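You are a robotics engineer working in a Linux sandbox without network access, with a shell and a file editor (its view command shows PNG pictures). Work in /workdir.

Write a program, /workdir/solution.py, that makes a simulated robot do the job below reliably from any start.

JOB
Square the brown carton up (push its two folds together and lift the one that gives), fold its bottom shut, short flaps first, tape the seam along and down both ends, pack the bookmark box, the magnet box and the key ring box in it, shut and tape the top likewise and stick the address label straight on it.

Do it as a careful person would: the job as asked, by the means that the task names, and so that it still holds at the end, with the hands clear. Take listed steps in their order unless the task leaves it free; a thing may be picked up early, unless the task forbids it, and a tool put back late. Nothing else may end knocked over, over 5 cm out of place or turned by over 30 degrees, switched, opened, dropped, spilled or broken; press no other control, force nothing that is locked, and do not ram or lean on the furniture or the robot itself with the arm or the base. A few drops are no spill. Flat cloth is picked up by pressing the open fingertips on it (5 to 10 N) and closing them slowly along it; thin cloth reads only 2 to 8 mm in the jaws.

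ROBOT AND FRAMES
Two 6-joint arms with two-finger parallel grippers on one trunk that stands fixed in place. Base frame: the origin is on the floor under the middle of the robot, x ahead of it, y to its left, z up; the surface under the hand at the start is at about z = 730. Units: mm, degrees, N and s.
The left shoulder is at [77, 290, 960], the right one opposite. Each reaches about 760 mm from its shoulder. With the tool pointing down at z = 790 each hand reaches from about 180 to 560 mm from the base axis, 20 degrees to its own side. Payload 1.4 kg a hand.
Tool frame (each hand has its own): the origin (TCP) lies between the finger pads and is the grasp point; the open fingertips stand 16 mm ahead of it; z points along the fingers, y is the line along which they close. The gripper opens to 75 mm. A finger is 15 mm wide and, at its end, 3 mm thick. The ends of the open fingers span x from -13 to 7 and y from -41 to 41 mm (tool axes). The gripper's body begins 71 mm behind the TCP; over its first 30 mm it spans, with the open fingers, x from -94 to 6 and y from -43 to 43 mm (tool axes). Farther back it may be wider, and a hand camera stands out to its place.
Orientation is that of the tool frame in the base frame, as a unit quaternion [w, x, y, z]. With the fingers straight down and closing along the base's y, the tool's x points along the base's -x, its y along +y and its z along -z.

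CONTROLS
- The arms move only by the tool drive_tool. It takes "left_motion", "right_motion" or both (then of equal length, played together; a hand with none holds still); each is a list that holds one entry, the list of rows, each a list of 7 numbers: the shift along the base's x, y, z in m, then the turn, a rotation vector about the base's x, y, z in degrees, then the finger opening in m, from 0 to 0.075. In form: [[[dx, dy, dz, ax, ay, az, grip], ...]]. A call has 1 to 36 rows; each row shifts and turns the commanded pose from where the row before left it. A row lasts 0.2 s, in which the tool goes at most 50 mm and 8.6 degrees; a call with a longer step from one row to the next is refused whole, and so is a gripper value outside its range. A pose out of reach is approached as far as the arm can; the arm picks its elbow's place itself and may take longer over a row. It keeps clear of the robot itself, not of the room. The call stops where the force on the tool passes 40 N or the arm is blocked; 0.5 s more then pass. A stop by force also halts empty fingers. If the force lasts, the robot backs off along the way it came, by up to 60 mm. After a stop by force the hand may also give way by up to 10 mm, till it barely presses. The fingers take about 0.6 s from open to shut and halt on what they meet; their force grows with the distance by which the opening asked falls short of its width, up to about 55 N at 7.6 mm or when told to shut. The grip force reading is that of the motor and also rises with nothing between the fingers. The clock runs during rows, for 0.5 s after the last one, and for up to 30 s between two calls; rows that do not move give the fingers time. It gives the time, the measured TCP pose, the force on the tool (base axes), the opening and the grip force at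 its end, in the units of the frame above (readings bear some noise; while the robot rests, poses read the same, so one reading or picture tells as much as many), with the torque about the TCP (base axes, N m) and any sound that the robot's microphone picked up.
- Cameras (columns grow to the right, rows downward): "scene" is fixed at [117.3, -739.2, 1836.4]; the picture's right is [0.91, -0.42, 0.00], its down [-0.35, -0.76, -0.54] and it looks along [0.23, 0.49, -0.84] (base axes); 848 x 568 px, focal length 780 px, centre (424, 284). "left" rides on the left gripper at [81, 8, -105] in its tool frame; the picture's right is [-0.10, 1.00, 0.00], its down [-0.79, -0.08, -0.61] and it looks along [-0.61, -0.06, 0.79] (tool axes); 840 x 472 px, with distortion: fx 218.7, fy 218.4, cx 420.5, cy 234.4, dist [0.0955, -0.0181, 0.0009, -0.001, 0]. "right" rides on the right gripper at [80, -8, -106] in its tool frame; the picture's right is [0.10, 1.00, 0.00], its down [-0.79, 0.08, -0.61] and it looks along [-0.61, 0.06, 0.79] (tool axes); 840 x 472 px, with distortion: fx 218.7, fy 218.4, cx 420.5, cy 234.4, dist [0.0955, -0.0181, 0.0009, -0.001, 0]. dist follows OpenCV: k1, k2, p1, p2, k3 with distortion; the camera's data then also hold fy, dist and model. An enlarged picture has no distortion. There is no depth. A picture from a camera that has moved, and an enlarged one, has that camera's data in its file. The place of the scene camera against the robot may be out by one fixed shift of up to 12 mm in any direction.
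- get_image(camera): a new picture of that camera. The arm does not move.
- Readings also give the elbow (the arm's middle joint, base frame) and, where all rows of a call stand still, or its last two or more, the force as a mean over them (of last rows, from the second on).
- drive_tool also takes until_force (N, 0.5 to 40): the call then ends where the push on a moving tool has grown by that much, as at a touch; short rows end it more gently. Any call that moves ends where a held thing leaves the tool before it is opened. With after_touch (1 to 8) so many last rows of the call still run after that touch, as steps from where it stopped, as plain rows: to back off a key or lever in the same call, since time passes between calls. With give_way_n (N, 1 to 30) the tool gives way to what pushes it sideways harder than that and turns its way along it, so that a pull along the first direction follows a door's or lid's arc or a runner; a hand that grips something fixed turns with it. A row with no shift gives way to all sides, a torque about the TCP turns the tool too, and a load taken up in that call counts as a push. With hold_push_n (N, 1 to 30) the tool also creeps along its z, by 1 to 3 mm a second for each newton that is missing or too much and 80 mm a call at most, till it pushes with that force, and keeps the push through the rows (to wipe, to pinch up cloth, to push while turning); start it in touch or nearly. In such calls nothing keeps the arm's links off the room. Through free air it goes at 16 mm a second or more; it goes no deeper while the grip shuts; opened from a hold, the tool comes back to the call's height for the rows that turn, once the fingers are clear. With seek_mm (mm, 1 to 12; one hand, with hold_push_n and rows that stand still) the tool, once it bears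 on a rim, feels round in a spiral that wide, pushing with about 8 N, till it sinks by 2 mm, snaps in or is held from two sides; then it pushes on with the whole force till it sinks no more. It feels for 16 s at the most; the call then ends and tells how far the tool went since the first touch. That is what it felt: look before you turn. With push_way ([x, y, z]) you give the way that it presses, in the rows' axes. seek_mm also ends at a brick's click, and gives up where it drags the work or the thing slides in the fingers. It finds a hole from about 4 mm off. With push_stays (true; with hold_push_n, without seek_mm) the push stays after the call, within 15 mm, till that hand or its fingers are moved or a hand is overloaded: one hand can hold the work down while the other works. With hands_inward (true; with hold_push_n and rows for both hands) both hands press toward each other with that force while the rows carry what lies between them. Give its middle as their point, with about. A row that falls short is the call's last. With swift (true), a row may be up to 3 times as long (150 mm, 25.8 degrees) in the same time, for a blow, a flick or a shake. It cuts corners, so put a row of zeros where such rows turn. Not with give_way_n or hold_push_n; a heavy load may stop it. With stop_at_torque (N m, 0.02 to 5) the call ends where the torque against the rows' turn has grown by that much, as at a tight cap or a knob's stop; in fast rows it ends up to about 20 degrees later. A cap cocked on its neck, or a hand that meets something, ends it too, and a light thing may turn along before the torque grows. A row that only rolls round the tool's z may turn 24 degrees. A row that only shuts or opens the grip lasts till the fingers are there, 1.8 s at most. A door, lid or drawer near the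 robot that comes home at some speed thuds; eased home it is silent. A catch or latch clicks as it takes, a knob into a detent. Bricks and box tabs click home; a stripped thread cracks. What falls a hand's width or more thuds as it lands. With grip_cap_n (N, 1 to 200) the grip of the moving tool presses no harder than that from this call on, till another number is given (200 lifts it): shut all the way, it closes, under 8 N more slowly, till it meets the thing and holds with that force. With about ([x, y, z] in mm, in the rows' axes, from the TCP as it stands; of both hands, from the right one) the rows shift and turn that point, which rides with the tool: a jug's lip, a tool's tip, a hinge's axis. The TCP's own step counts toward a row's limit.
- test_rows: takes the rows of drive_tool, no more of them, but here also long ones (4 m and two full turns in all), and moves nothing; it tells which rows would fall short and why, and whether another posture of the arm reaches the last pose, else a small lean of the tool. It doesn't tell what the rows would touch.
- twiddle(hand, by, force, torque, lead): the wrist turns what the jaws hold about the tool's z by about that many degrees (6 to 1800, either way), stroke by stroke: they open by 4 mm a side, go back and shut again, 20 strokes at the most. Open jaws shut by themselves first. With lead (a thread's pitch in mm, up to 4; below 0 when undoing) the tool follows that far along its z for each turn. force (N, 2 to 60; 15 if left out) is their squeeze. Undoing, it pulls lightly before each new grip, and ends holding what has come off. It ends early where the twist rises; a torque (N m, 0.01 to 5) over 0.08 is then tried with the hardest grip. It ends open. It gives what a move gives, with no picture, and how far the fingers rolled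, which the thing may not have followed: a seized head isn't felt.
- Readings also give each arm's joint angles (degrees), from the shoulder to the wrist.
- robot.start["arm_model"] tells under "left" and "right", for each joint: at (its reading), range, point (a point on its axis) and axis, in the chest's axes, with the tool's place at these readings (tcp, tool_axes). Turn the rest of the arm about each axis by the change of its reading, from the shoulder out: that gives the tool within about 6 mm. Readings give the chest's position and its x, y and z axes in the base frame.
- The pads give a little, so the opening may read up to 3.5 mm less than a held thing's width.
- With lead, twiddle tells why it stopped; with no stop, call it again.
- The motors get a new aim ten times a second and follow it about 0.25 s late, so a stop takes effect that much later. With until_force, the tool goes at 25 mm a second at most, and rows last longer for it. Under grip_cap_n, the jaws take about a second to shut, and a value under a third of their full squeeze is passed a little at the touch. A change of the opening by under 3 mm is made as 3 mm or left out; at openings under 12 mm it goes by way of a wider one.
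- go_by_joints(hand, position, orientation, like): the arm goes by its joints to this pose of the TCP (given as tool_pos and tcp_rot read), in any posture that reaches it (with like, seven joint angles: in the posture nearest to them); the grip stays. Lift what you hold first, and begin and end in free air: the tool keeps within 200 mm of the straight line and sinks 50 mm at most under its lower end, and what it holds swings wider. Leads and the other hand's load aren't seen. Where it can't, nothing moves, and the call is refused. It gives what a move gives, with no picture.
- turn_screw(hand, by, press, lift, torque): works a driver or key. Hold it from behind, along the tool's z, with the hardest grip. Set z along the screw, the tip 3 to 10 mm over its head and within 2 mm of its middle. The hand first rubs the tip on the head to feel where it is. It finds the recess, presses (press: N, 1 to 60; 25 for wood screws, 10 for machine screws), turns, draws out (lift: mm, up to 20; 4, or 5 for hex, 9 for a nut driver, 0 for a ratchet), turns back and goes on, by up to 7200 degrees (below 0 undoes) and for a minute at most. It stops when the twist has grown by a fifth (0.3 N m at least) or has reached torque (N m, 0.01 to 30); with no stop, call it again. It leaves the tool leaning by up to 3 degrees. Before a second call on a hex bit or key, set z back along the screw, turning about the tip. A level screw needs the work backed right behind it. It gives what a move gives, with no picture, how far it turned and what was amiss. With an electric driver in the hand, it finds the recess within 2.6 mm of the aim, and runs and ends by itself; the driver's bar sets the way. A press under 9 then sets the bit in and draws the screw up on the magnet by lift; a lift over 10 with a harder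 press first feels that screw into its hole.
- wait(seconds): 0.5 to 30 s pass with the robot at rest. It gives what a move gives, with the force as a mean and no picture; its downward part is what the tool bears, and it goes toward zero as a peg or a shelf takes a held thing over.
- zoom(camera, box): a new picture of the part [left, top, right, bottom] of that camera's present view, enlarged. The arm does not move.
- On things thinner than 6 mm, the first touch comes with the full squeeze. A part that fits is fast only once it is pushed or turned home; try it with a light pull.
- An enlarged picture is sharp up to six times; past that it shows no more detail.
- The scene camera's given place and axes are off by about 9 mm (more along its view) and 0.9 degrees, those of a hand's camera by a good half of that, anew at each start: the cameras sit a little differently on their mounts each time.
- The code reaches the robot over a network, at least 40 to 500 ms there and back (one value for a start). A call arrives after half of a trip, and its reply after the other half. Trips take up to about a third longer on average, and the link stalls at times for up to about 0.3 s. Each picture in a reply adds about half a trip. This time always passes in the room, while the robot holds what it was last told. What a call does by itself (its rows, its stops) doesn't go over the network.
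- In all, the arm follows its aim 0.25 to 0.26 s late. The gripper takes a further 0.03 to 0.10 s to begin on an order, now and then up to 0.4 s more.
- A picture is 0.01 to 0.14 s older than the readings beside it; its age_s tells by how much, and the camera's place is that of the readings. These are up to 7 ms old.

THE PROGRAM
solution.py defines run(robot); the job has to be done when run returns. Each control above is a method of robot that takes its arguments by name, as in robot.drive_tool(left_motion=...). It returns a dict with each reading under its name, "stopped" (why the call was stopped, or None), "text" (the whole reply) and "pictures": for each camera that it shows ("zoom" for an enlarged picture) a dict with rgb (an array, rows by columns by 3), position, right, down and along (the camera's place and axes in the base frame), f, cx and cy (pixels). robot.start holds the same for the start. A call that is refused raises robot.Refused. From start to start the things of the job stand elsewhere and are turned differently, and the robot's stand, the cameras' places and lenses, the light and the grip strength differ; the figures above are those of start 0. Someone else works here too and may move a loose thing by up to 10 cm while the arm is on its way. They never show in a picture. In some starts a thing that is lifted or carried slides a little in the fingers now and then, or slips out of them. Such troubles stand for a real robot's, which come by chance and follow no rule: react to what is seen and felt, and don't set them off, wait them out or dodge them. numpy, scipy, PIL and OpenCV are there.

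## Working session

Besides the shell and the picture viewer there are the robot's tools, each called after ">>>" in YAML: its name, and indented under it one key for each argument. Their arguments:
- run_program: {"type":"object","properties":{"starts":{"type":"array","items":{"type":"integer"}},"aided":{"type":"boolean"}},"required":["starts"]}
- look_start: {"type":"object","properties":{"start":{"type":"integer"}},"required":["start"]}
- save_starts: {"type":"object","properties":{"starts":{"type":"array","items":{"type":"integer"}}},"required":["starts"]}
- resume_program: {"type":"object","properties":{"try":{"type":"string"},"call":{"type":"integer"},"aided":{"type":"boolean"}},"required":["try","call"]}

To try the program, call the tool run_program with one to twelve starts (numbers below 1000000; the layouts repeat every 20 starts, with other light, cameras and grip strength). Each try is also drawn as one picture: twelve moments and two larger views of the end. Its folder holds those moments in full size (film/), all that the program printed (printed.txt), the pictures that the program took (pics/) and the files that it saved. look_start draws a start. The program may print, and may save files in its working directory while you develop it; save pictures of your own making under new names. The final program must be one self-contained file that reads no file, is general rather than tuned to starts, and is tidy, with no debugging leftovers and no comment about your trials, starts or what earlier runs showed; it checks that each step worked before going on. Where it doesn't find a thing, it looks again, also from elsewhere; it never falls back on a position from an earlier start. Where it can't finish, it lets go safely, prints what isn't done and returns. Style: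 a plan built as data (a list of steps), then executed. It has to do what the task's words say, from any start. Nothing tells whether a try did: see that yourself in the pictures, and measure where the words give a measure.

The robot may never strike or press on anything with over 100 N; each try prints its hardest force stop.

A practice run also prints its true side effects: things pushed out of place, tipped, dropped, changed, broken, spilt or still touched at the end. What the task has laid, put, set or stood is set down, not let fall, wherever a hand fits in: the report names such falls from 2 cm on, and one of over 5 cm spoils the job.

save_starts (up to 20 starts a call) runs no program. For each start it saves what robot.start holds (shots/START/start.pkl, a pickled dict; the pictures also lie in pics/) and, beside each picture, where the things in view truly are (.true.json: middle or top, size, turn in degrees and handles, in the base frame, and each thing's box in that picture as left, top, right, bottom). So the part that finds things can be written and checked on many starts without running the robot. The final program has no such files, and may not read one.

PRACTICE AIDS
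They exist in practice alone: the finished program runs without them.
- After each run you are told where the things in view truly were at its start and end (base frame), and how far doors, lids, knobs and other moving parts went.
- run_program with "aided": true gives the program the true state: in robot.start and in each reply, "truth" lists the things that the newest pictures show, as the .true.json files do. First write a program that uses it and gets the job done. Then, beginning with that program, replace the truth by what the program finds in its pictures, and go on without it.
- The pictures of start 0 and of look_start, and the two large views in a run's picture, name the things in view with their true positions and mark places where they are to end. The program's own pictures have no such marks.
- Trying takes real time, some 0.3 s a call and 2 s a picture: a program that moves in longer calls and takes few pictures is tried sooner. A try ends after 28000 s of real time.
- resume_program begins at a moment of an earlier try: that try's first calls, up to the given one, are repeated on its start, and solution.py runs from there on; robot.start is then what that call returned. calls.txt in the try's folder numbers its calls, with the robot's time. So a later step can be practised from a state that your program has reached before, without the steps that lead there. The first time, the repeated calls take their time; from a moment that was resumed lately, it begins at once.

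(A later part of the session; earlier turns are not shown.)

```bash
cd /workdir/runs/082_start7; ls | head -30; grep -n "can't take" -r printed.txt calls.txt | head -3 | cut -c1-600; grep -E "^ *(27[0-9]|28[0-9])\b" calls.txt | cut -c1-260 | head -20
```

```text
calls.txt
film
film.png
fit026.pkl
fit027.pkl
fit028.pkl
fit030.pkl
fit032.pkl
fit034.pkl
fit036.pkl
fit038.pkl
fit039.pkl
fit040.pkl
fit041.pkl
fit043.pkl
fit045.pkl
fit047.pkl
fit049.pkl
fit051.pkl
fit053.pkl
fit054.pkl
fit056.pkl
fit057.pkl
fit058.pkl
fit059.pkl
fit060.pkl
fit062.pkl
fit063.pkl
fit064.pkl
fit065.pkl
270 508.7 s drive_tool
271 512.2 s drive_tool
272 512.3 s get_image
273 512.6 s get_image
274 515.0 s wait
275 517.8 s drive_tool
276 520.1 s drive_tool
277 523.8 s drive_tool
278 524.7 s drive_tool
279 528.1 s drive_tool
```

```bash
cd /workdir/dev; W=135 ./T 082_start2 3 1 48; grep -A8 "^== 0" ../runs/082_start2/log.txt | head -1; grep "  see" ../runs/082_start2/log.txt | head -8
```

```text
== 3 square the carton up
  see carton p34 m0.78/2816 [441,-208,738] y-11 err[-15,-2,3]~2 sh4 fl[0,0,0,0] 
#137 prise/m L[313,-120,746] F[0,0,0] g0 R[350,-394,745] F[0,0,0] g0 
#140 prise/f R[350,-395,732] F[1,-1,2] g0  >>  6: the force on the tool changed by as much as was asked
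#141 prise/m R[350,-395,733] F[0,0,-1] g0 
#142 prise/f L[312,-114,732] F[0,-2,1] g0  >>  6: the force on the tool changed by as much as was asked
#143 prise/m L[331,-115,738] F[-1,2,0] g0 c[457,-206,736] w2 b:0,0,0,0
#144 prise/m L[326,-114,729] F[-4,0,25] g0 d[-22,8,-25] 
#145 prise/m R[349,-383,733] F[0,-4,3] g0 
#146 prise/m R[354,-354,820] F[0,-3,-1] g0 c[460,-192,780] w35 b:0,0,0,0
#147 prise/m R[346,-406,794] F[1,-1,0] g0 c[457,-204,747] w10 b:0,0,0,0
#148 prise/m L[309,-110,789] F[0,1,0] g0 c[458,-204,747] w10 b:0,0,0,0
  see carton p36 m0.87/2608 [444,-207,749] y-11 err[-14,-2,2]~2 sh11 fl[0,0,0,0] 
  see carton p38 m0.82/2384 [444,-204,748] y-10 err[-13,1,2]~4 sh11 fl[0,0,0,0] 
#156 push_folds/m L[473,-9,744] F[1,0,0] g0 R[411,-382,772] F[-2,1,0] g26 c[458,-204,746] w9 b:0,0,0,0
#159 push_folds/f L[471,-6,732] F[1,0,3] g0  >>  7: the force on the tool changed by as much as was asked
#160 push_folds/m L[471,-4,731] F[2,0,2] g0 R[414,-385,760] F[-1,1,0] g26 c[458,-204,742] w6 b:0,0,0,0
#161 push_folds/m R[417,-358,758] F[1,-2,-1] g26 c[459,-191,741] w4 b:0,0,0,0
#162 push_folds/m R[419,-346,788] F[1,0,-1] g26 
#163 push_folds/m R[423,-329,823] F[0,0,-1] g26 
#164 push_folds/m R[427,-307,847] F[2,-1,-1] g26 
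#165 push_folds/m R[430,-284,869] F[3,0,0] g26 
#166 push_folds/m R[435,-256,883] F[2,-1,0] g26 c[459,-191,740] w4 b:0,0,0,0
#167 push_folds/m R[440,-229,889] F[0,0,0] g26 
#168 push_folds/m R[441,-247,868] F[-1,-1,0] g26 
#169 push_folds/m R[423,-321,867] F[-2,1,-1] g26 c[459,-192,741] w5 b:0,0,0,0
#170 push_folds/m L[471,-3,771] F[-1,1,0] g0 R[424,-323,925] F[1,0,0] g26 c[459,-192,740] w5 b:0,0,0,0
  see carton p39 m0.54/1504 [437,-209,788] y-12 err[-24,-27,45]~20 sh43 fl[0,0,0,0] REJECTED
  see carton p39 m0.56/1184 [406,-182,803] y0 err[-48,-26,37]~47 sh61 fl[0,0,0,0] REJECTED
  see carton p40 m0.44/2912 [439,-200,792] y-12 err[-23,-19,49]~20 sh47 fl[0,0,0,0] REJECTED
  see carton p40 m0.42/2624 [443,-175,801] y-11 err[-23,-16,35]~45 sh57 fl[0,0,0,0] REJECTED
  see carton p41 m0.41/4368 [444,-173,783] y-11 err[-20,-8,23]~34 sh38 fl[0,0,0,0] REJECTED
  see carton p41 m0.36/5056 [434,-246,804] y-11 err[-17,-16,37]~77 sh62 fl[0,0,0,0] REJECTED
  see carton p42 m0.41/5584 [445,-172,784] y-11 err[-20,-7,24]~34 sh39 fl[0,0,0,0] REJECTED
  see carton p42 m0.37/5680 [446,-178,800] y-14 err[-22,-18,34]~45 sh56 fl[0,0,0,0] REJECTED
PRINT Trying to square the carton up: the carton can't be found.
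#182 free_hands:2797 
#183 back_off/m L[389,-87,1032] F[0,1,0] g75 
#184 back_off/m R[425,-339,964] F[0,1,-1] g26 
  see carton p43 m0.53/1344 [441,-202,787] y-7 err[-18,-21,44]~21 sh42 fl[0,0,0,0] REJECTED
  see carton p43 m0.48/1408 [442,-176,802] y-11 err[-24,-18,36]~46 sh60 fl[0,0,0,0] REJECTED
  see carton p44 m0.46/2752 [443,-174,798] y-11 err[-23,-14,33]~44 sh54 fl[0,0,0,0] REJECTED
  see carton p44 m0.43/2656 [445,-171,800] y-12 err[-22,-12,35]~45 sh57 fl[0,0,0,0] REJECTED
  see carton p45 m0.36/4240 [442,-195,795] y-7 err[-16,-15,53]~21 sh51 fl[0,0,0,0] REJECTED
  see carton p45 m0.34/5088 [433,-244,804] y-8 err[-19,-14,37]~78 sh61 fl[0,0,0,0] REJECTED
  see carton p46 m0.36/5632 [445,-176,794] y-13 err[-21,-14,30]~41 sh49 fl[0,0,0,0] REJECTED
  see carton p46 m0.33/6768 [437,-246,803] y-9 err[-15,-16,37]~78 sh61 fl[0,0,0,0] REJECTED
PRINT Trying to square the carton up: the carton can't be found.
== 0 find the things
  see label p25 m0.87/1188 [658,41,805] y29 err[-13,-3,0] -0.0 
  see bookmark p25 m0.93/1716 [395,198,742] y-28 err[-10,-3,0] -0.7 
  see magnet p25 m0.85/2424 [486,87,746] y6 err[-12,-2,0] -0.7 
  see key p25 m0.91/1524 [298,6,744] y3 err[-12,-2,0] -0.1 
  see tape p25 m0.79/3933 [463,-529,759] y5 err[-18,-4,0] -0.8 
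  see carton p25 m0.85/8608 [442,-208,738] y-11 err[-14,-2,2]~2 sh3 fl[0,0,0,0] 
  see magnet p26 m0.98/504 [486,87,746] y7 err[-12,-2,0] -0.3 
  see magnet p27 m1.00/504 [523,237,746] y0 err[-12,-3,0] -0.8 
```

```bash
cd /workdir/dev; W=135 ./T 082_start3 3 | grep -vE "prise|drag" | head -60
```

```text
== 3 square the carton up
  see carton p36 m0.82/3088 [391,-266,738] y-7 err[-2,0,2]~2 sh3 fl[0,0,0,0] 
  see carton p38 m0.82/2912 [403,-210,738] y-2 err[-2,-2,2]~2 sh3 fl[0,0,0,0] 
  see carton p40 m0.83/2896 [403,-209,738] y-2 err[-2,-1,2]~2 sh3 fl[0,0,0,0] 
  see carton p42 m0.88/2752 [409,-210,743] y-3 err[-2,-2,3]~2 sh7 fl[0,0,0,0] 
  see carton p44 m0.87/2768 [408,-210,743] y-4 err[-4,-2,3]~3 sh7 fl[0,0,0,0] 
  see carton p46 m0.88/2624 [415,-210,748] y-5 err[-2,-2,3]~2 sh11 fl[0,0,0,0] 
  see carton p48 m0.77/2128 [415,-211,748] y-5 err[-2,-3,3]~2 sh11 fl[0,0,0,0] 
  see carton p50 m0.57/2016 [393,-198,748] y-1 err[-18,4,15]~7 sh11 fl[0,0,0,0] REJECTED
  see carton p51 m0.74/1072 [393,-192,748] y-2 err[-19,-2,9]~20 sh11 fl[0,0,0,0] 
  see carton p53 m0.63/1952 [388,-201,749] y0 err[-22,1,15]~7 sh11 fl[0,0,0,0] 
PRINT About to square the carton up: the carton has moved.
  see carton p55 m0.58/2112 [403,-197,744] y2 err[-6,5,10]~10 sh8 fl[0,0,0,0] REJECTED
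  see carton p56 m0.95/1584 [409,-202,739] y-2 err[-2,0,2]~2 sh4 fl[0,0,0,0] 
PRINT About to square the carton up: the carton has moved.
  see carton p58 m0.82/2912 [409,-201,739] y-2 err[-2,1,2]~2 sh4 fl[0,0,0,0] 
  see carton p60 m0.88/2640 [414,-192,748] y-5 err[-2,-1,2]~2 sh10 fl[0,0,0,0] 
  see carton p62 m0.86/2112 [415,-193,748] y-5 err[-2,-1,2]~2 sh10 fl[0,0,0,0] 
  see carton p64 m0.57/2048 [402,-189,748] y-3 err[-12,3,14]~7 sh10 fl[0,0,0,0] REJECTED
  see carton p65 m0.73/1472 [412,-186,748] y-4 err[-3,6,14]~7 sh10 fl[0,0,0,0] 
  see carton p67 m0.59/2208 [417,-189,748] y-4 err[2,3,14]~7 sh10 fl[0,0,0,0] REJECTED
  see carton p68 m0.61/1360 [409,-185,748] y-9 err[-8,8,14]~12 sh10 fl[0,0,0,0] REJECTED
  see carton p68 m0.61/1360 [409,-185,748] y-9 err[-8,8,14]~12 sh10 fl[0,0,0,0] REJECTED
  see carton p69 m0.54/2784 [413,-176,748] y-4 err[-4,-5,4]~21 sh10 fl[0,0,0,0] REJECTED
  see carton p69 m0.54/2784 [413,-176,748] y-4 err[-4,-5,4]~21 sh10 fl[0,0,0,0] REJECTED
  see carton p70 m0.56/4160 [409,-184,748] y-8 err[-7,9,14]~9 sh10 fl[0,0,0,0] REJECTED
  see carton p70 m0.56/4160 [409,-184,748] y-8 err[-7,9,14]~9 sh10 fl[0,0,0,0] REJECTED
  see carton p71 m0.61/5296 [409,-182,748] y-7 err[-9,0,9]~20 sh10 fl[0,0,0,0] REJECTED
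  see carton p71 m0.61/5296 [409,-182,748] y-7 err[-9,0,9]~20 sh10 fl[0,0,0,0] REJECTED
PRINT Trying to square the carton up: the carton can't be found.
#257 free_hands:2797 
#258 back_off/m L[344,-106,1011] F[-1,1,-1] g75 
#259 back_off/m R[391,-300,879] F[0,-1,0] g25 
  see carton p73 m0.60/2128 [412,-189,748] y-5 err[-2,3,14]~7 sh10 fl[0,0,0,0] REJECTED
  see carton p74 m0.62/1392 [410,-185,748] y-9 err[-7,7,14]~12 sh10 fl[0,0,0,0] 
PRINT About to square the carton up: the carton has moved.
  see carton p76 m0.51/2256 [410,-185,748] y-6 err[-5,8,14]~7 sh10 fl[0,0,0,0] REJECTED
  see carton p77 m0.69/1376 [407,-183,748] y-6 err[-8,9,14]~7 sh10 fl[0,0,0,0] 
  see carton p79 m0.53/1872 [381,-184,748] y-5 err[-34,9,15]~8 sh10 fl[0,0,0,0] REJECTED
  see carton p80 m0.67/1456 [410,-187,748] y-3 err[-4,6,15]~8 sh10 fl[0,0,0,0] 
  see carton p82 m0.61/1904 [390,-194,749] y-1 err[-23,-2,17]~9 sh11 fl[0,0,0,0] REJECTED
  see carton p83 m0.93/1616 [410,-194,739] y-3 err[-4,-1,3]~3 sh4 fl[0,0,0,0] 
#300 push_folds/m L[408,5,748] F[-1,1,1] g0 R[402,-377,752] F[-2,1,0] g26 
#303 push_folds/f L[409,6,733] F[-1,-1,0] g0  >>  5: the force on the tool changed by as much as was asked
#304 push_folds/m L[408,7,731] F[-4,5,10] g0 d[-3,8,-7] R[403,-378,742] F[0,0,2] g26 
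#305 push_folds/m R[405,-367,740] F[-3,-17,19] g26 d[-2,17,0] 
#306 push_folds/m R[408,-353,773] F[1,-11,0] g24 d[-3,11,6] c[414,-182,754] w5 b:0,0,0,0
#307 push_folds/m R[410,-338,806] F[0,-6,-1] g27 c[416,-174,771] w26 b:0,0,0,0
#308 push_folds/m R[412,-315,838] F[1,-7,4] g27 d[-6,13,6] c[417,-162,787] w42 b:0,0,0,0
#309 push_folds/m R[412,-289,862] F[0,-6,2] g27 c[418,-150,800] w55 b:0,0,0,0
#310 push_folds/m R[413,-255,882] F[2,-4,2] g27 c[418,-131,810] w71 b:0,0,0,0
#311 push_folds/m R[414,-217,890] F[0,-1,0] g26 c[418,-109,814] w87 b:0,0,0,0 t:0,0,0,0 >>  5: the held thing left the tool
#312 push_folds/m R[413,-216,890] F[2,-2,2] g26 c[418,-109,815] w88 b:0,0,0,0
#313 push_folds/m R[413,-218,886] F[2,-2,16] g26 d[-7,-14,-18] c[418,-109,814] w88 b:0,0,0,0
#314 push_folds/m L[414,13,742] F[1,-1,-1] g0 c[418,-108,814] w87 b:0,0,0,0
#315 push_folds/m L[394,120,907] F[1,-1,-1] g0 
#316 push_folds/m R[413,-184,884] F[2,0,11] g27 d[-7,-16,-17] c[418,-90,812] w100 b:0,0,0,0
#317 push_folds/m R[411,-157,877] F[0,-1,1] g26 c[414,-78,808] w113 b:0,0,0,0 t:4,0,0,-1 >>  4: the held thing left the tool
#318 push_folds/m R[412,-161,874] F[0,2,9] g26 d[-4,-11,-12] c[414,-78,807] w113 b:0,0,0,0
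#319 push_folds/m R[408,-143,853] F[-1,0,2] g26 c[413,-79,796] w130 b:0,0,0,0
```

```bash
cd /workdir/dev; X=zzz W=150 ./T 082_start3 3 | awk '/p46/{p=1} /p53/{exit} p' | head -30;  X=zzz W=150 ./T 082_start3 3 | awk '/p60/{p=1} /p65/{exit} p' | head -30
```

```text
  see carton p46 m0.88/2624 [415,-210,748] y-5 err[-2,-2,3]~2 sh11 fl[0,0,0,0] 
#179 approach/t L[426,-95,788] F[-1,1,0] g0 
#180 approach/t R[409,-322,788] F[0,-1,0] g0 
#181 approach/t R[405,-325,785] F[0,0,0] g0 
  see carton p48 m0.77/2128 [415,-211,748] y-5 err[-2,-3,3]~2 sh11 fl[0,0,0,0] 
#184 drag/m L[427,-95,763] F[-2,2,1] g0 R[406,-328,763] F[1,0,2] g0 
#185 drag/s L[425,-94,760] F[-1,2,0] g0 R[405,-327,761] F[-1,1,2] g0 c[416,-209,745] w8 b:0,0,0,1
#186 drag/s L[426,-99,766] F[1,-1,0] g0 R[406,-327,761] F[-2,0,1] g0 c[416,-209,744] w8 b:0,0,0,1
#187 drag/m L[424,-97,741] F[0,0,18] g0 d[-7,4,-14] R[404,-326,740] F[-2,0,28] g0 d[-5,4,-9] c[416,-210,738] w2 b:0,0,0,0
#188 drag/m L[421,-94,742] F[3,-3,15] g0 d[-23,22,-14] R[405,-324,739] F[-2,-4,27] g0 d[-8,20,-8] 
#189 drag/m L[404,-77,784] F[0,0,-1] g0 R[404,-307,783] F[1,0,-1] g0 c[412,-201,737] w2 b:0,0,0,0
  see carton p50 m0.57/2016 [393,-198,748] y-1 err[-18,4,15]~7 sh11 fl[0,0,0,0] REJECTED
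#192 view_from/t R[361,-236,958] F[0,-1,1] g75 
#193 view_from/t R[360,-230,960] F[0,-1,-1] g75 
  see carton p51 m0.74/1072 [393,-192,748] y-2 err[-19,-2,9]~20 sh11 fl[0,0,0,0] 
#195 approach/t L[389,8,797] F[1,-1,0] g0 
#196 approach/t R[385,-372,819] F[0,1,0] g26 
#197 approach/t R[385,-374,817] F[-1,1,0] g26 
  see carton p60 m0.88/2640 [414,-192,748] y-5 err[-2,-1,2]~2 sh10 fl[0,0,0,0] 
#224 approach/t L[428,-79,786] F[-2,1,0] g0 
#225 approach/t L[424,-76,785] F[-2,1,0] g0 
#226 approach/t R[405,-309,790] F[0,-1,0] g0 
#227 approach/t R[404,-307,786] F[-1,0,0] g0 
  see carton p62 m0.86/2112 [415,-193,748] y-5 err[-2,-1,2]~2 sh10 fl[0,0,0,0] 
#230 drag/m L[424,-77,763] F[0,0,1] g0 R[405,-305,762] F[0,0,0] g0 c[416,-191,745] w8 b:0,0,0,0
#231 drag/s L[423,-77,761] F[-2,2,0] g0 R[404,-307,760] F[0,0,1] g0 c[416,-191,744] w7 b:0,0,0,0
#232 drag/s L[425,-79,763] F[0,2,0] g0 R[407,-308,762] F[-1,0,0] g0 
#233 drag/m L[423,-77,739] F[0,0,16] g0 d[-5,3,-13] R[404,-308,740] F[-4,0,28] g0 d[-6,-1,-6] c[416,-192,736] w2 b:0,0,0,0
#234 drag/m L[420,-77,740] F[4,0,17] g0 d[-20,6,-15] R[404,-306,740] F[-2,-1,29] g0 d[-7,0,-6] c[416,-192,737] w2 b:0,0,0,0
#235 drag/m L[404,-73,784] F[0,1,-1] g0 R[404,-305,785] F[1,-1,-2] g0 c[414,-192,737] w2 b:0,0,0,0
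  see carton p64 m0.57/2048 [402,-189,748] y-3 err[-12,3,14]~7 sh10 fl[0,0,0,0] REJECTED
#238 view_from/t R[355,-199,959] F[1,1,-1] g75 
```

```bash
cd /workdir/dev; cat > /tmp/e1.py <<'E'
import sys; sys.path.insert(0,'/workdir/dev')
from ed import sub
# far flap
sub('i','''    """The left hand on the left end of a long flap."""
    sign = 1 if side == "far" else -1
    return Aim(carton.on_flap(side, angle, 58, 86 * sign), carton.rotation @ ry(-sign * angle) @ leaning(-90, 58), grip)
''','''    """The left hand on the left end of a long flap; on the far one it lies low, to pass beside the near one."""
    sign, tilt = (1, 76 if carton.under < 45 else 70) if side == "far" else (-1, 58)
    return Aim(carton.on_flap(side, angle, 58, 88 * sign), carton.rotation @ ry(-sign * angle) @ leaning(-90, tilt), grip)


def far_peak(carton):
    """How far the left hand can take the far flap."""
    return 66 if carton.under < 45 else 60
''')
sub('i','''    pinches = [long_pinch(carton, side, angle, 30.0).back(back) for side, angle, back in
               (("far", 0, 0), ("far", 66, 0), ("far", 66, 70), ("near", 0, 70), ("near", 68, 0), ("near", 38, 70))]
    others = [shorts_hold(carton, 125), shorts_hold(carton), far_press(carton, 66, 5).up(70), far_press(carton, 90, 2)]
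''','''    peak = far_peak(carton)
    pinches = [long_pinch(carton, side, angle, 30.0).back(back) for side, angle, back in
               (("far", 0, 0), ("far", peak, 0), ("far", peak, 55), ("near", 0, 70), ("near", 68, 0), ("near", 38, 55))]
    others = [shorts_hold(carton, 125), shorts_hold(carton), far_press(carton, peak, 5).up(70), far_press(carton, 90, 2)]
''')
sub('i','''    job.rig.move(*({LEFT: long_pinch(carton, side, angle)} for angle in angles), turn=5)
''','''    least = job.carton.flap(side)
    job.rig.move(*({LEFT: long_pinch(carton, side, max(angle, least))} for angle in angles), turn=5)
''')
sub('i','''job.rig[LEFT].aim.back(70)}, loose=True)''','''job.rig[LEFT].aim.back(55)}, loose=True)''')
sub('i','''    rig = job.rig
    job.park(RIGHT)
    pinch_long(job, "far")
    rig.move(*({LEFT: long_pinch(stage, "far", 0)} for stage in between(job.carton, place, 5)), speed=12, turn=4)
    job.carton = job.carton.placed(place.centre, place.yaw).folded(far=0)
''','''    rig, peak = job.rig, far_peak(place)
    job.park(RIGHT)
    pinch_long(job, "far")
    rig.move(*({LEFT: long_pinch(stage, "far", job.carton.flap("far"))} for stage in between(job.carton, place, 5)), speed=12, turn=4)
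    job.carton = job.carton.placed(place.centre, place.yaw)
''')
sub('i','''             {LEFT: long_pinch(place, "far", 66), RIGHT: far_press(carton, 66, 5).up(70)}, {RIGHT: far_press(carton, 66, 5).up(10)})
    rig.move({RIGHT: far_press(carton, 66, -2)}, speed=5)
''','''             {LEFT: long_pinch(place, "far", peak), RIGHT: far_press(carton, peak, 5).up(70)}, {RIGHT: far_press(carton, peak, 5).up(10)})
    rig.move({RIGHT: far_press(carton, peak, -2)}, speed=5)
''')
# dragging
sub('h','''    rig.move(tips(job.carton, 25))
    rig.settle(*HANDS)
    rig.move(tips(job.carton), tips(job.carton, 0, DRAG_FORCE), speed=6)
    rig.move(*(tips(place, 0, DRAG_FORCE) for place in slide_way(job, target) or [target]), speed=10)
    job.carton = target
    rig.move(tips(target, 50))
''','''    rig.move(tips(job.carton, 30))
    rig.settle(*HANDS)
    level = {hand: rig.feel_down(hand, 45, 5).point[2] for hand in HANDS}

    def pressed(place):
        return {hand: aim.up(level[hand] - aim.point[2]).pushing(-DRAG_FORCE * UP) for hand, aim in tips(place).items()}

    rig.move(*map(pressed, [job.carton, *(slide_way(job, target) or [target])]), speed=10)
    for _ in range(2):
        for hand in HANDS:
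            rig[hand].correct(0.9, UP)
        rig.move(pressed(target))
    for hand in HANDS:
        rig[hand].trim = np.zeros(6)
    job.carton = target if target.upright else target.sheared(FLAT_SHEAR)
    rig.move(tips(target), tips(target, 50))
''')
sub('h','''    def tips(place, up=0, force=0):
        return {hand: drag_tip(place, hand, *touches[hand]).up(up).pushing(-force * UP) for hand in HANDS}
''','''    def tips(place, up=0):
        return {hand: drag_tip(place, hand, *touches[hand]).up(up) for hand in HANDS}
''')
sub('h','DRAG_FORCE = 8\n','DRAG_FORCE = 8\n')
sub('e','Carton(vec(400, -240, 0), ry(-90), 3.0)','Carton(vec(400, -240, 0), ry(-90), FLAT_SHEAR)')
sub('d','FLAP = 80\n','FLAP = 80\nFLAT_SHEAR = 3.0\n')
sub('h','''        margin = opening_ease(job, job.carton, stand, -5)
        if margin > 8:
            return
''','''        margin = opening_ease(job, job.carton, stand, -5)
        if margin > (8 if job.carton.shear < LOOSE_SHEAR else -2):
            return
''')
sub('h','OPEN_SHEAR = 62 ','LOOSE_SHEAR = 7  # from here on, pushing the folds together opens the carton\nOPEN_SHEAR = 62 ')
sub('h','            if job.carton.shear > 7:\n','            if job.carton.shear >= LOOSE_SHEAR:\n')
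# pushing the folds
sub('h','''    job.approach(CARTON, {LEFT: fold_stop(job.carton, stop_tilt).up(70),
                          RIGHT: fold_push(job.carton, tilt, job.carton.shear, (0, -16, 60))}, ["shear"])
    carton = job.carton
    fold = partial(fold_push, carton, tilt)
    rig.move({LEFT: fold_stop(carton, stop_tilt).up(15), RIGHT: fold(carton.shear, (0, -16, 14))})
    rig.settle(*HANDS)
    stop = rig.feel_down(LEFT, 30)
    rig.move({LEFT: stop.pushing(-3 * UP), RIGHT: fold(carton.shear, (0, -16, 2))}, speed=5)
    for shear in np.linspace(carton.shear, 88, 7):
''','''    job.approach(CARTON, {LEFT: fold_stop(job.carton, stop_tilt).up(70),
                          RIGHT: fold_push(job.carton, tilt, job.carton.shear, (0, -30, 60))}, ["shear"])
    carton, first = job.carton, max(job.carton.shear, 5)
    beside = fold_push(carton, tilt, first, (0, -30, 5)).gripping(34.0)
    rig.move({LEFT: fold_stop(carton, stop_tilt).up(15), RIGHT: beside.up(15)}, {RIGHT: beside})
    rig.settle(*HANDS)
    stop = rig.feel_down(LEFT, 30)
    rig.move({LEFT: stop.pushing(-3 * UP)})
    if not rig.move({RIGHT: beside.moved(rz(carton.yaw) @ (0, 58, 0))}, speed=5, touch=6):
        raise Trouble("the carton's folds are not caught between the hands")
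    carton = carton.placed(carton.centre + rz(carton.yaw) @ (0, (rig[RIGHT].aim.tcp - beside.tcp) @ rz(carton.yaw)[:, 1] - 36, 0), carton.yaw)
    fold = partial(fold_push, carton, tilt)
    for shear in np.linspace(first, 88, 7):
''')
sub('h','for shear, shift in ((10, (0, -16, 5)),','for shear, shift in ((10, (0, -30, 5)),')
# wide search
sub('e','''def find_flat_carton(''','''def find_carton(guesses, views, others):
    """Looks widely round the guesses, whatever the carton's shear and flaps may have become."""
    fits = []
    for guess in guesses:
        shapes = [guess] if guess.upright or guess.under > 45 else [guess.sheared(shear) for shear in (FLAT_SHEAR, 14, 30, 46, 62, 80)]
        fits += [locate(shape, views, others, {"x": 112, "y": 112, "yaw": 30}, ["shear"]) for shape in shapes]
    carton = max(fits, key=worth).thing
    if carton.upright:
        for side in SIDES:
            carton = locate(carton.folded(**{side: 42}), views, others, {side: 60}).thing
        fits.append(locate(carton, views, others, {**NEARBY, "shear": 18}, SIDES))
    return max(fits, key=worth)


def find_flat_carton(''')
sub('e','''    return max(fits, key=lambda fit: (fit.match - 0.3) * fit.seen)
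''','''    return max(fits, key=worth)
''')
sub('e','''def locate(''','''def worth(fit):
    return (fit.match - 0.3) * fit.seen


def locate(''')
sub('f','''    def search(self, name, views, free=()):''','''    def search(self, name, views):''')
sub('f','''            return (find_flat_carton(views, others) if last is None
                    else locate(last, views, others, {"x": 112, "y": 112, "yaw": 30}, free))
''','''            if last is None:
                return find_flat_carton(views, others)
            return find_carton([last] + [self.last_seen] * (self.last_seen.upright != last.upright), views, others)
''')
sub('f','self.search(name, views, free))','self.search(name, views))')
sub('f','''            self.things[name] = thing
        return good''','''            self.things[name] = thing
            self.last_seen = thing if name == CARTON else self.last_seen
        return good''')
sub('f','''        self.tints = self.gun_home = None
''','''        self.tints = self.gun_home = None
        self.last_seen = None  # the carton, as opposed to where it is taken to be
''')
sub('/workdir/dev/hook.py',"dict(holding=False, loads={}, lost=set())","dict(holding=False, loads={}, lost=set(), last_seen=None)")
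sub('/workdir/dev/hook.py',"extra = [l.split(';')[0][:110] for l","extra = [(l if 'out of reach' in l else l.split(';')[0][:110]) for l")
sub('/workdir/dev/dry3.py',"if k.get('until_force')==4:","if k.get('until_force') in (4,5,6):")
E
python3 /tmp/e1.py; ./bld tries=3; V=1 timeout 550 python3 dry3.py 3 22 7 2
```

```text
7 ok 376c 83p 6s stcu:20 stcu:20 ftsf:34@380,-80,0 ttc:27@425,-100,46 ttco:16@400,-50,78 stcu:20 stcu:20 ftsf:34@380,-80,0 ttc:25@425,-100,46 mttg:20
2 ok 385c 87p 8s stcu:20 stcu:20 ftsf:34@380,-80,0 ttc:26@425,-100,46 ttco:16@400,-50,78 stcu:20 stcu:20 ftsf:34@380,-80,0 ttc:23@425,-100,46 ftl:15@400,-175,46 stc:49 stc:111 mttg:44
```

```bash
cd /workdir/runs; cat > /tmp/m.py <<'E'
import re,glob,collections,numpy as np
D=collections.defaultdict(list)
for f in glob.glob('/workdir/runs/0[78]*/log.txt'):
    if int(f.split('/')[3][:3])<76: continue
    for l in open(f):
        m=re.match(r'  see (\w+) p(\d+) m([\d.]+)/(\d+) .*err\[(.*?)\](?:~(\d+))?',l)
        if m and int(m[2])>25:
            e=np.array(eval('['+m[5]+']')); bad=abs(e[1:]).max()>8 or abs(e[0]+5)>13 or int(m[6] or 0)>6
            D[m[1],bad].append(float(m[3]))
for k in sorted(D): print(k,len(D[k]),np.percentile(D[k],[0,5,15,50,85,95,100]).round(2))
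E
python3 /tmp/m.py
```

```text
('bookmark', False) 4 [0.97 0.97 0.97 0.98 1.   1.   1.  ]
('carton', False) 62 [0.52 0.72 0.78 0.86 0.93 0.96 0.98]
('carton', np.True_) 65 [0.3  0.34 0.37 0.5  0.61 0.74 0.91]
('key', False) 6 [0.94 0.95 0.96 0.97 1.   1.   1.  ]
('magnet', False) 7 [0.95 0.96 0.98 1.   1.   1.   1.  ]
('tape', False) 14 [0.73 0.76 0.77 0.91 0.94 0.95 0.95]
('tape', np.True_) 1 [0.91 0.91 0.91 0.91 0.91 0.91 0.91]
```

```bash
cd /workdir/dev; cat > /tmp/e2.py <<'E'
import sys; sys.path.insert(0,'/workdir/dev')
from ed import sub
sub('f','''    def accept(self, name, fit):
        """Notes a fit if it is good, and tells whether it was."""
        good = fit.match > GOOD_MATCH and fit.seen > 250
''','''    def accept(self, name, fit, doubt=0.0):
        """Notes a fit if it is good, and tells whether it was."""
        good = fit.match > GOOD_MATCH + doubt and fit.seen > 250
''')
sub('f','''        for turn, out, height in ((0, 170, 300), (-50, 200, 280), (50, 200, 280), (0, 60, 350)):
''','''        for turn, out, height, doubt in ((0, 170, 300, 0.14), (-50, 200, 280, 0.08), (50, 200, 280, 0.04), (0, 60, 350, 0)):
''')
sub('f','''            if self.accept(name, close) or self.accept(name, self.search(name, views)):
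''','''            if self.accept(name, close, doubt) or self.accept(name, self.search(name, views), doubt):
''')
sub('f','''{**NEARBY, **(spans or {})}, free))

    def approach''','''{**NEARBY, **(spans or {})}, free), 0.05)

    def approach''')
sub('/workdir/dev/hook.py','''def _acc(self, name, fit):
    ok = _accept(self, name, fit);''','''def _acc(self, name, fit, *a):
    ok = _accept(self, name, fit, *a);''')
sub('z','''    for name, hand in sorted(job.lost):
        job.find(name, hand)
        job.lost.remove((name, hand))
''','''    for name, hand in sorted(job.lost):
        job.find(name, hand)
        job.lost.remove((name, hand))


def take_stock(job):
    """After a trouble: frees the hands and looks at the carton anew."""
    free_hands(job)
    if job.gun_home is not None and not job.holding:
        job.park(LEFT)
        job.find(CARTON, RIGHT, SIDES if job.carton.upright else (), {"shear": 12})
''')
sub('z','''            if troubled:
                free_hands(job)
''','''            if troubled:
                take_stock(job)
''')
E
python3 /tmp/e2.py; ./bld tries=3
```

```text
(no output)
```

>>> run_program:
  starts: [2,7,6]
  aided: true

```text
start 2: the program crashed; ended at 325 s after 167 calls; force stops 1, the hardest at 41 N; side effects: none; picture: runs/083_start2/film.png
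truly, at the start (base frame, mm): brown carton middle [471.0, -127.0, 732.0], turned -101.0 degrees; bookmark box middle [405.0, 201.0, 742.0], turned -27.0 degrees; brown carton inside top [427.0, -119.0, 813.0], turned -101.0 degrees; magnet box middle [498.0, 89.0, 746.0], turned 7.0 degrees; key ring box middle [310.0, 8.0, 744.0], turned -177.0 degrees; address label middle [671.0, 44.0, 805.0], turned -61.0 degrees; chipboard gift tag middle [340.0, 590.0, 761.0], turned -7.0 degrees; kitchen scale tare button middle [365.0, 674.0, 779.0], slid to -0.0 (shut 0.0, open 2.0); chipboard gift tag middle [170.0, 590.0, 761.0], turned 6.0 degrees; brown carton front bottom flap middle [381.0, -110.0, 732.0], turned to 0.0 degrees (shut 90.0, open 0.0); brown carton left bottom flap middle [391.0, -81.0, 738.0], turned to 0.0 degrees (shut 90.0, open 0.0); brown carton back bottom flap middle [351.0, -267.0, 741.0], turned to 0.0 degrees (shut 90.0, open 0.0); brown carton left wall middle [476.0, -98.0, 738.0], turned to 2.0 degrees (shut 90.0, open 0.0); brown carton right bottom flap middle [350.0, -298.0, 735.0], turned to -0.0 degrees (shut 90.0, open 0.0); kitchen scale middle [310.0, 760.0, 769.0], turned 0.0 degrees; brown carton back wall middle [441.0, -284.0, 741.0], turned to 178.0 degrees (shut 90.0, open 0.0)
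truly, at the end (base frame, mm): brown carton middle [480.0, -66.0, 732.0], turned -99.0 degrees; bookmark box middle [436.0, 138.0, 742.0], turned -27.0 degrees; brown carton inside top [436.0, -59.0, 814.0], turned -99.0 degrees; magnet box middle [534.0, 242.0, 746.0], turned 1.0 degrees; key ring box middle [280.0, 192.0, 744.0], turned 91.0 degrees; address label middle [671.0, 44.0, 805.0], turned -61.0 degrees; brown carton back bottom flap middle [366.0, -210.0, 746.0], turned to 0.3 degrees (shut 90.0, open 0.0); brown carton back wall middle [456.0, -224.0, 746.0], turned to 176.3 degrees (shut 90.0, open 0.0); brown carton right bottom flap middle [365.0, -241.0, 737.0], turned to 0.0 degrees (shut 90.0, open 0.0); brown carton right wall middle [451.0, -254.0, 737.0], turned to 3.7 degrees (shut 90.0, open 0.0); brown carton back top flap middle [546.0, -237.0, 746.0], turned to 0.2 degrees (shut 90.0, open 0.0); brown carton right top flap middle [538.0, -267.0, 737.0], turned to -0.0 degrees (shut 90.0, open 0.0); brown carton front bottom flap middle [389.0, -52.0, 732.0], turned to 0.8 degrees (shut 90.0, open 0.0); chipboard gift tag middle [170.0, 590.0, 761.0], turned 6.0 degrees; brown carton left bottom flap middle [398.0, -23.0, 741.0], turned to -0.8 degrees (shut 90.0, open 0.0); brown carton left wall middle [484.0, -36.0, 741.0], turned to 3.7 degrees (shut 90.0, open 0.0)
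truly, parts that move: kitchen scale tare button slides from 0 (shut) to 2 (open) mm: -0 at the start, -0 to -0 on the way, -0 at the end; brown carton front bottom flap turns from 90 (shut) to 0 (open) degrees: 0 at the start, -0.1 to 2.5 on the way, 0.8 at the end; brown carton left bottom flap turns from 90 (shut) to 0 (open) degrees: 0 at the start, -2.1 to 0.1 on the way, -0.8 at the end; brown carton back bottom flap turns from 90 (shut) to 0 (open) degrees: 0 at the start, 0 to 0.3 on the way, 0.3 at the end; brown carton left wall turns from 90 (shut) to 0 (open) degrees: 2 at the start, 2 to 34 on the way, 3.7 at the end; brown carton right bottom flap turns from 90 (shut) to 0 (open) degrees: -0 at the start, -0.1 to 0.1 on the way, 0 at the end; brown carton back wall turns from 90 (shut) to 0 (open) degrees: 178 at the start, 146 to 178 on the way, 176.3 at the end; brown carton right wall turns from 90 (shut) to 0 (open) degrees: 2 at the start, 2 to 34 on the way, 3.7 at the end
Traceback (most recent call last):
  File "solution.py", line 3014, in run
    _run(robot)
    ~~~~^^^^^^^
  File "solution.py", line 2896, in run
    if not attempt(job, step):
           ~~~~~~~^^^^^^^^^^^
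  File "solution.py", line 3003, in attempt
    try: ok = _attempt(job, step)
              ~~~~~~~~^^^^^^^^^^^
  File "solution.py", line 2871, in attempt
    take_stock(job)
    ~~~~~~~~~~^^^^^
  File "solution.py", line 2862, in take_stock
    job.find(CARTON, RIGHT, SIDES if job.carton.upright else (), {"shear": 12})
    ~~~~~~~~^^^^^^^^^^^^^^^^^^^^^^^^^^^^^^^^^^^^^^^^^^^^^^^^^^^^^^^^^^^^^^^^^^^
  File "solution.py", line 1586, in find
    if self.accept(name, close, doubt) or self.accept(name, self.search(name, views), doubt):
                                                            ~~~~~~~~~~~^^^^^^^^^^^^^
  File "solution.py", line 1561, in search
    return find_carton([last] + [self.last_seen] * (self.last_seen.upright != last.upright), views, others)
                                ~~~~~~~~~~~~~~~~~^~~~~~~~~~~~~~~~~~~~~~~~~~~~~~~~~~~~~~~~~~
TypeError: can't multiply sequence by non-int of type 'numpy.bool'

start 7: the program crashed; ended at 297 s after 149 calls; force stops 1, the hardest at 44 N; side effects: none; picture: runs/083_start7/film.png
truly, at the start (base frame, mm): brown carton middle [443.0, -89.0, 732.0], turned -87.0 degrees; bookmark box middle [459.0, 279.0, 742.0], turned 51.0 degrees; brown carton inside top [399.0, -92.0, 813.0], turned -87.0 degrees; magnet box middle [523.0, 127.0, 746.0], turned 24.0 degrees; key ring box middle [373.0, 126.0, 744.0], turned -145.0 degrees; address label middle [695.0, 114.0, 805.0], turned -94.0 degrees; brown carton left bottom flap middle [354.0, -64.0, 738.0], turned to 0.0 degrees (shut 90.0, open 0.0); brown carton front bottom flap middle [352.0, -94.0, 732.0], turned to 0.0 degrees (shut 90.0, open 0.0); brown carton left wall middle [441.0, -59.0, 738.0], turned to 2.0 degrees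 (shut 90.0, open 0.0); brown carton back bottom flap middle [361.0, -254.0, 741.0], turned to 0.0 degrees (shut 90.0, open 0.0); brown carton right bottom flap middle [367.0, -284.0, 735.0], turned to -0.0 degrees (shut 90.0, open 0.0); brown carton back wall middle [452.0, -249.0, 741.0], turned to 178.0 degrees (shut 90.0, open 0.0); brown carton left top flap middle [529.0, -54.0, 738.0], turned to 0.0 degrees (shut 90.0, open 0.0); brown carton front top flap middle [534.0, -84.0, 732.0], turned to 0.0 degrees (shut 90.0, open 0.0); brown carton right wall middle [454.0, -279.0, 735.0], turned to 2.0 degrees (shut 90.0, open 0.0); chipboard gift tag middle [170.0, 690.0, 761.0], turned 6.0 degrees
truly, at the end (base frame, mm): brown carton middle [473.0, -36.0, 732.0], turned -79.0 degrees; bookmark box middle [459.0, 279.0, 742.0], turned 51.0 degrees; brown carton inside top [429.0, -45.0, 813.0], turned -79.0 degrees; magnet box middle [523.0, 127.0, 746.0], turned 23.0 degrees; key ring box middle [373.0, 126.0, 744.0], turned -145.0 degrees; address label middle [695.0, 114.0, 805.0], turned -94.0 degrees; brown carton back bottom flap middle [413.0, -210.0, 746.0], turned to 0.1 degrees (shut 90.0, open 0.0); brown carton right bottom flap middle [422.0, -239.0, 737.0], turned to 0.2 degrees (shut 90.0, open 0.0); brown carton back wall middle [503.0, -193.0, 746.0], turned to 176.3 degrees (shut 90.0, open 0.0); brown carton right wall middle [508.0, -223.0, 737.0], turned to 3.7 degrees (shut 90.0, open 0.0); brown carton front bottom flap middle [383.0, -54.0, 732.0], turned to 0.5 degrees (shut 90.0, open 0.0); brown carton left bottom flap middle [381.0, -23.0, 741.0], turned to -0.1 degrees (shut 90.0, open 0.0); brown carton left wall middle [467.0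, -7.0, 741.0], turned to 3.7 degrees (shut 90.0, open 0.0); brown carton back top flap middle [592.0, -176.0, 746.0], turned to 0.0 degrees (shut 90.0, open 0.0); brown carton right top flap middle [594.0, -207.0, 737.0], turned to 0.3 degrees (shut 90.0, open 0.0); brown carton front top flap middle [562.0, -19.0, 732.0], turned to 0.6 degrees (shut 90.0, open 0.0)
truly, parts that move: brown carton left bottom flap turns from 90 (shut) to 0 (open) degrees: 0 at the start, -0.1 to 0.2 on the way, -0.1 at the end; brown carton front bottom flap turns from 90 (shut) to 0 (open) degrees: 0 at the start, -0.1 to 0.5 on the way, 0.5 at the end; brown carton left wall turns from 90 (shut) to 0 (open) degrees: 2 at the start, 2 to 35.7 on the way, 3.7 at the end; brown carton back bottom flap turns from 90 (shut) to 0 (open) degrees: 0 at the start, 0 to 0.1 on the way, 0.1 at the end; brown carton right bottom flap turns from 90 (shut) to 0 (open) degrees: -0 at the start, -0 to 0.2 on the way, 0.2 at the end; brown carton back wall turns from 90 (shut) to 0 (open) degrees: 178 at the start, 144.3 to 178 on the way, 176.3 at the end; brown carton left top flap turns from 90 (shut) to 0 (open) degrees: 0 at the start, -2.9 to 0 on the way, -0.7 at the end; brown carton front top flap turns from 90 (shut) to 0 (open) degrees: 0 at the start, 0 to 0.6 on the way, 0.6 at the end
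Traceback (most recent call last):
  File "solution.py", line 3014, in run
    _run(robot)
    ~~~~^^^^^^^
  File "solution.py", line 2896, in run
    if not attempt(job, step):
           ~~~~~~~^^^^^^^^^^^
  File "solution.py", line 3003, in attempt
    try: ok = _attempt(job, step)
              ~~~~~~~~^^^^^^^^^^^
  File "solution.py", line 2871, in attempt
    take_stock(job)
    ~~~~~~~~~~^^^^^
  File "solution.py", line 2862, in take_stock
    job.find(CARTON, RIGHT, SIDES if job.carton.upright else (), {"shear": 12})
    ~~~~~~~~^^^^^^^^^^^^^^^^^^^^^^^^^^^^^^^^^^^^^^^^^^^^^^^^^^^^^^^^^^^^^^^^^^^
  File "solution.py", line 1586, in find
    if self.accept(name, close, doubt) or self.accept(name, self.search(name, views), doubt):
                                                            ~~~~~~~~~~~^^^^^^^^^^^^^
  File "solution.py", line 1561, in search
    return find_carton([last] + [self.last_seen] * (self.last_seen.upright != last.upright), views, others)
                                ~~~~~~~~~~~~~~~~~^~~~~~~~~~~~~~~~~~~~~~~~~~~~~~~~~~~~~~~~~~
TypeError: can't multiply sequence by non-int of type 'numpy.bool'

start 6: the program ran to its end; ended at 211 s after 90 calls; force stops 0; side effects: none; picture: runs/083_start6/film.png
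truly, at the start (base frame, mm): brown carton middle [291.0, -191.0, 732.0], turned -95.0 degrees; bookmark box middle [311.0, 157.0, 742.0], turned -92.0 degrees; brown carton inside top [246.0, -187.0, 813.0], turned -95.0 degrees; magnet box middle [414.0, 61.0, 746.0], turned -60.0 degrees; key ring box middle [244.0, 4.0, 744.0], turned 1.0 degrees; address label middle [529.0, 66.0, 805.0], turned -96.0 degrees; chipboard gift tag middle [240.0, 590.0, 761.0], turned -7.0 degrees; brown carton left wall middle [294.0, -161.0, 738.0], turned to 2.0 degrees (shut 90.0, open 0.0); brown carton left bottom flap middle [207.0, -153.0, 738.0], turned to 0.0 degrees (shut 90.0, open 0.0); brown carton left top flap middle [381.0, -169.0, 738.0], turned to 0.0 degrees (shut 90.0, open 0.0); brown carton front bottom flap middle [200.0, -183.0, 732.0], turned to 0.0 degrees (shut 90.0, open 0.0); brown carton front top flap middle [382.0, -200.0, 732.0], turned to 0.0 degrees (shut 90.0, open 0.0); brown carton back wall middle [276.0, -350.0, 741.0], turned to 178.0 degrees (shut 90.0, open 0.0); brown carton back bottom flap middle [185.0, -342.0, 741.0], turned to 0.0 degrees (shut 90.0, open 0.0); brown carton back top flap middle [367.0, -359.0, 741.0], turned to 0.0 degrees (shut 90.0, open 0.0); kitchen scale middle [210.0, 760.0, 769.0], turned 0.0 degrees
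truly, at the end (base frame, mm): brown carton middle [291.0, -191.0, 732.0], turned -95.0 degrees; bookmark box middle [311.0, 157.0, 742.0], turned -92.0 degrees; brown carton inside top [246.0, -187.0, 813.0], turned -95.0 degrees; magnet box middle [416.0, 62.0, 746.0], turned -61.0 degrees; key ring box middle [244.0, 4.0, 744.0], turned 1.0 degrees; address label middle [529.0, 66.0, 805.0], turned -96.0 degrees; brown carton back bottom flap middle [185.0, -342.0, 741.0], turned to 0.0 degrees (shut 90.0, open 0.0); brown carton back wall middle [276.0, -350.0, 741.0], turned to 178.0 degrees (shut 90.0, open 0.0); brown carton back top flap middle [367.0, -359.0, 741.0], turned to 0.0 degrees (shut 90.0, open 0.0); teal tape gun middle [474.0, -599.0, 759.0], turned 3.0 degrees; brown carton front bottom flap middle [200.0, -183.0, 732.0], turned to 0.0 degrees (shut 90.0, open 0.0)
truly, parts that move: brown carton left wall turns from 90 (shut) to 0 (open) degrees: 2 at the start, 2 to 2 on the way, 2 at the end; brown carton left bottom flap turns from 90 (shut) to 0 (open) degrees: 0 at the start, 0 to 0 on the way, 0 at the end; brown carton left top flap turns from 90 (shut) to 0 (open) degrees: 0 at the start, 0 to 0 on the way, 0 at the end; brown carton front bottom flap turns from 90 (shut) to 0 (open) degrees: 0 at the start, 0 to 0 on the way, 0 at the end; brown carton front top flap turns from 90 (shut) to 0 (open) degrees: 0 at the start, 0 to 0 on the way, 0 at the end; brown carton back wall turns from 90 (shut) to 0 (open) degrees: 178 at the start, 178 to 178 on the way, 178 at the end; brown carton back bottom flap turns from 90 (shut) to 0 (open) degrees: 0 at the start, 0 to 0 on the way, 0 at the end; brown carton back top flap turns from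 90 (shut) to 0 (open) degrees: 0 at the start, 0 to 0 on the way, 0 at the end
```

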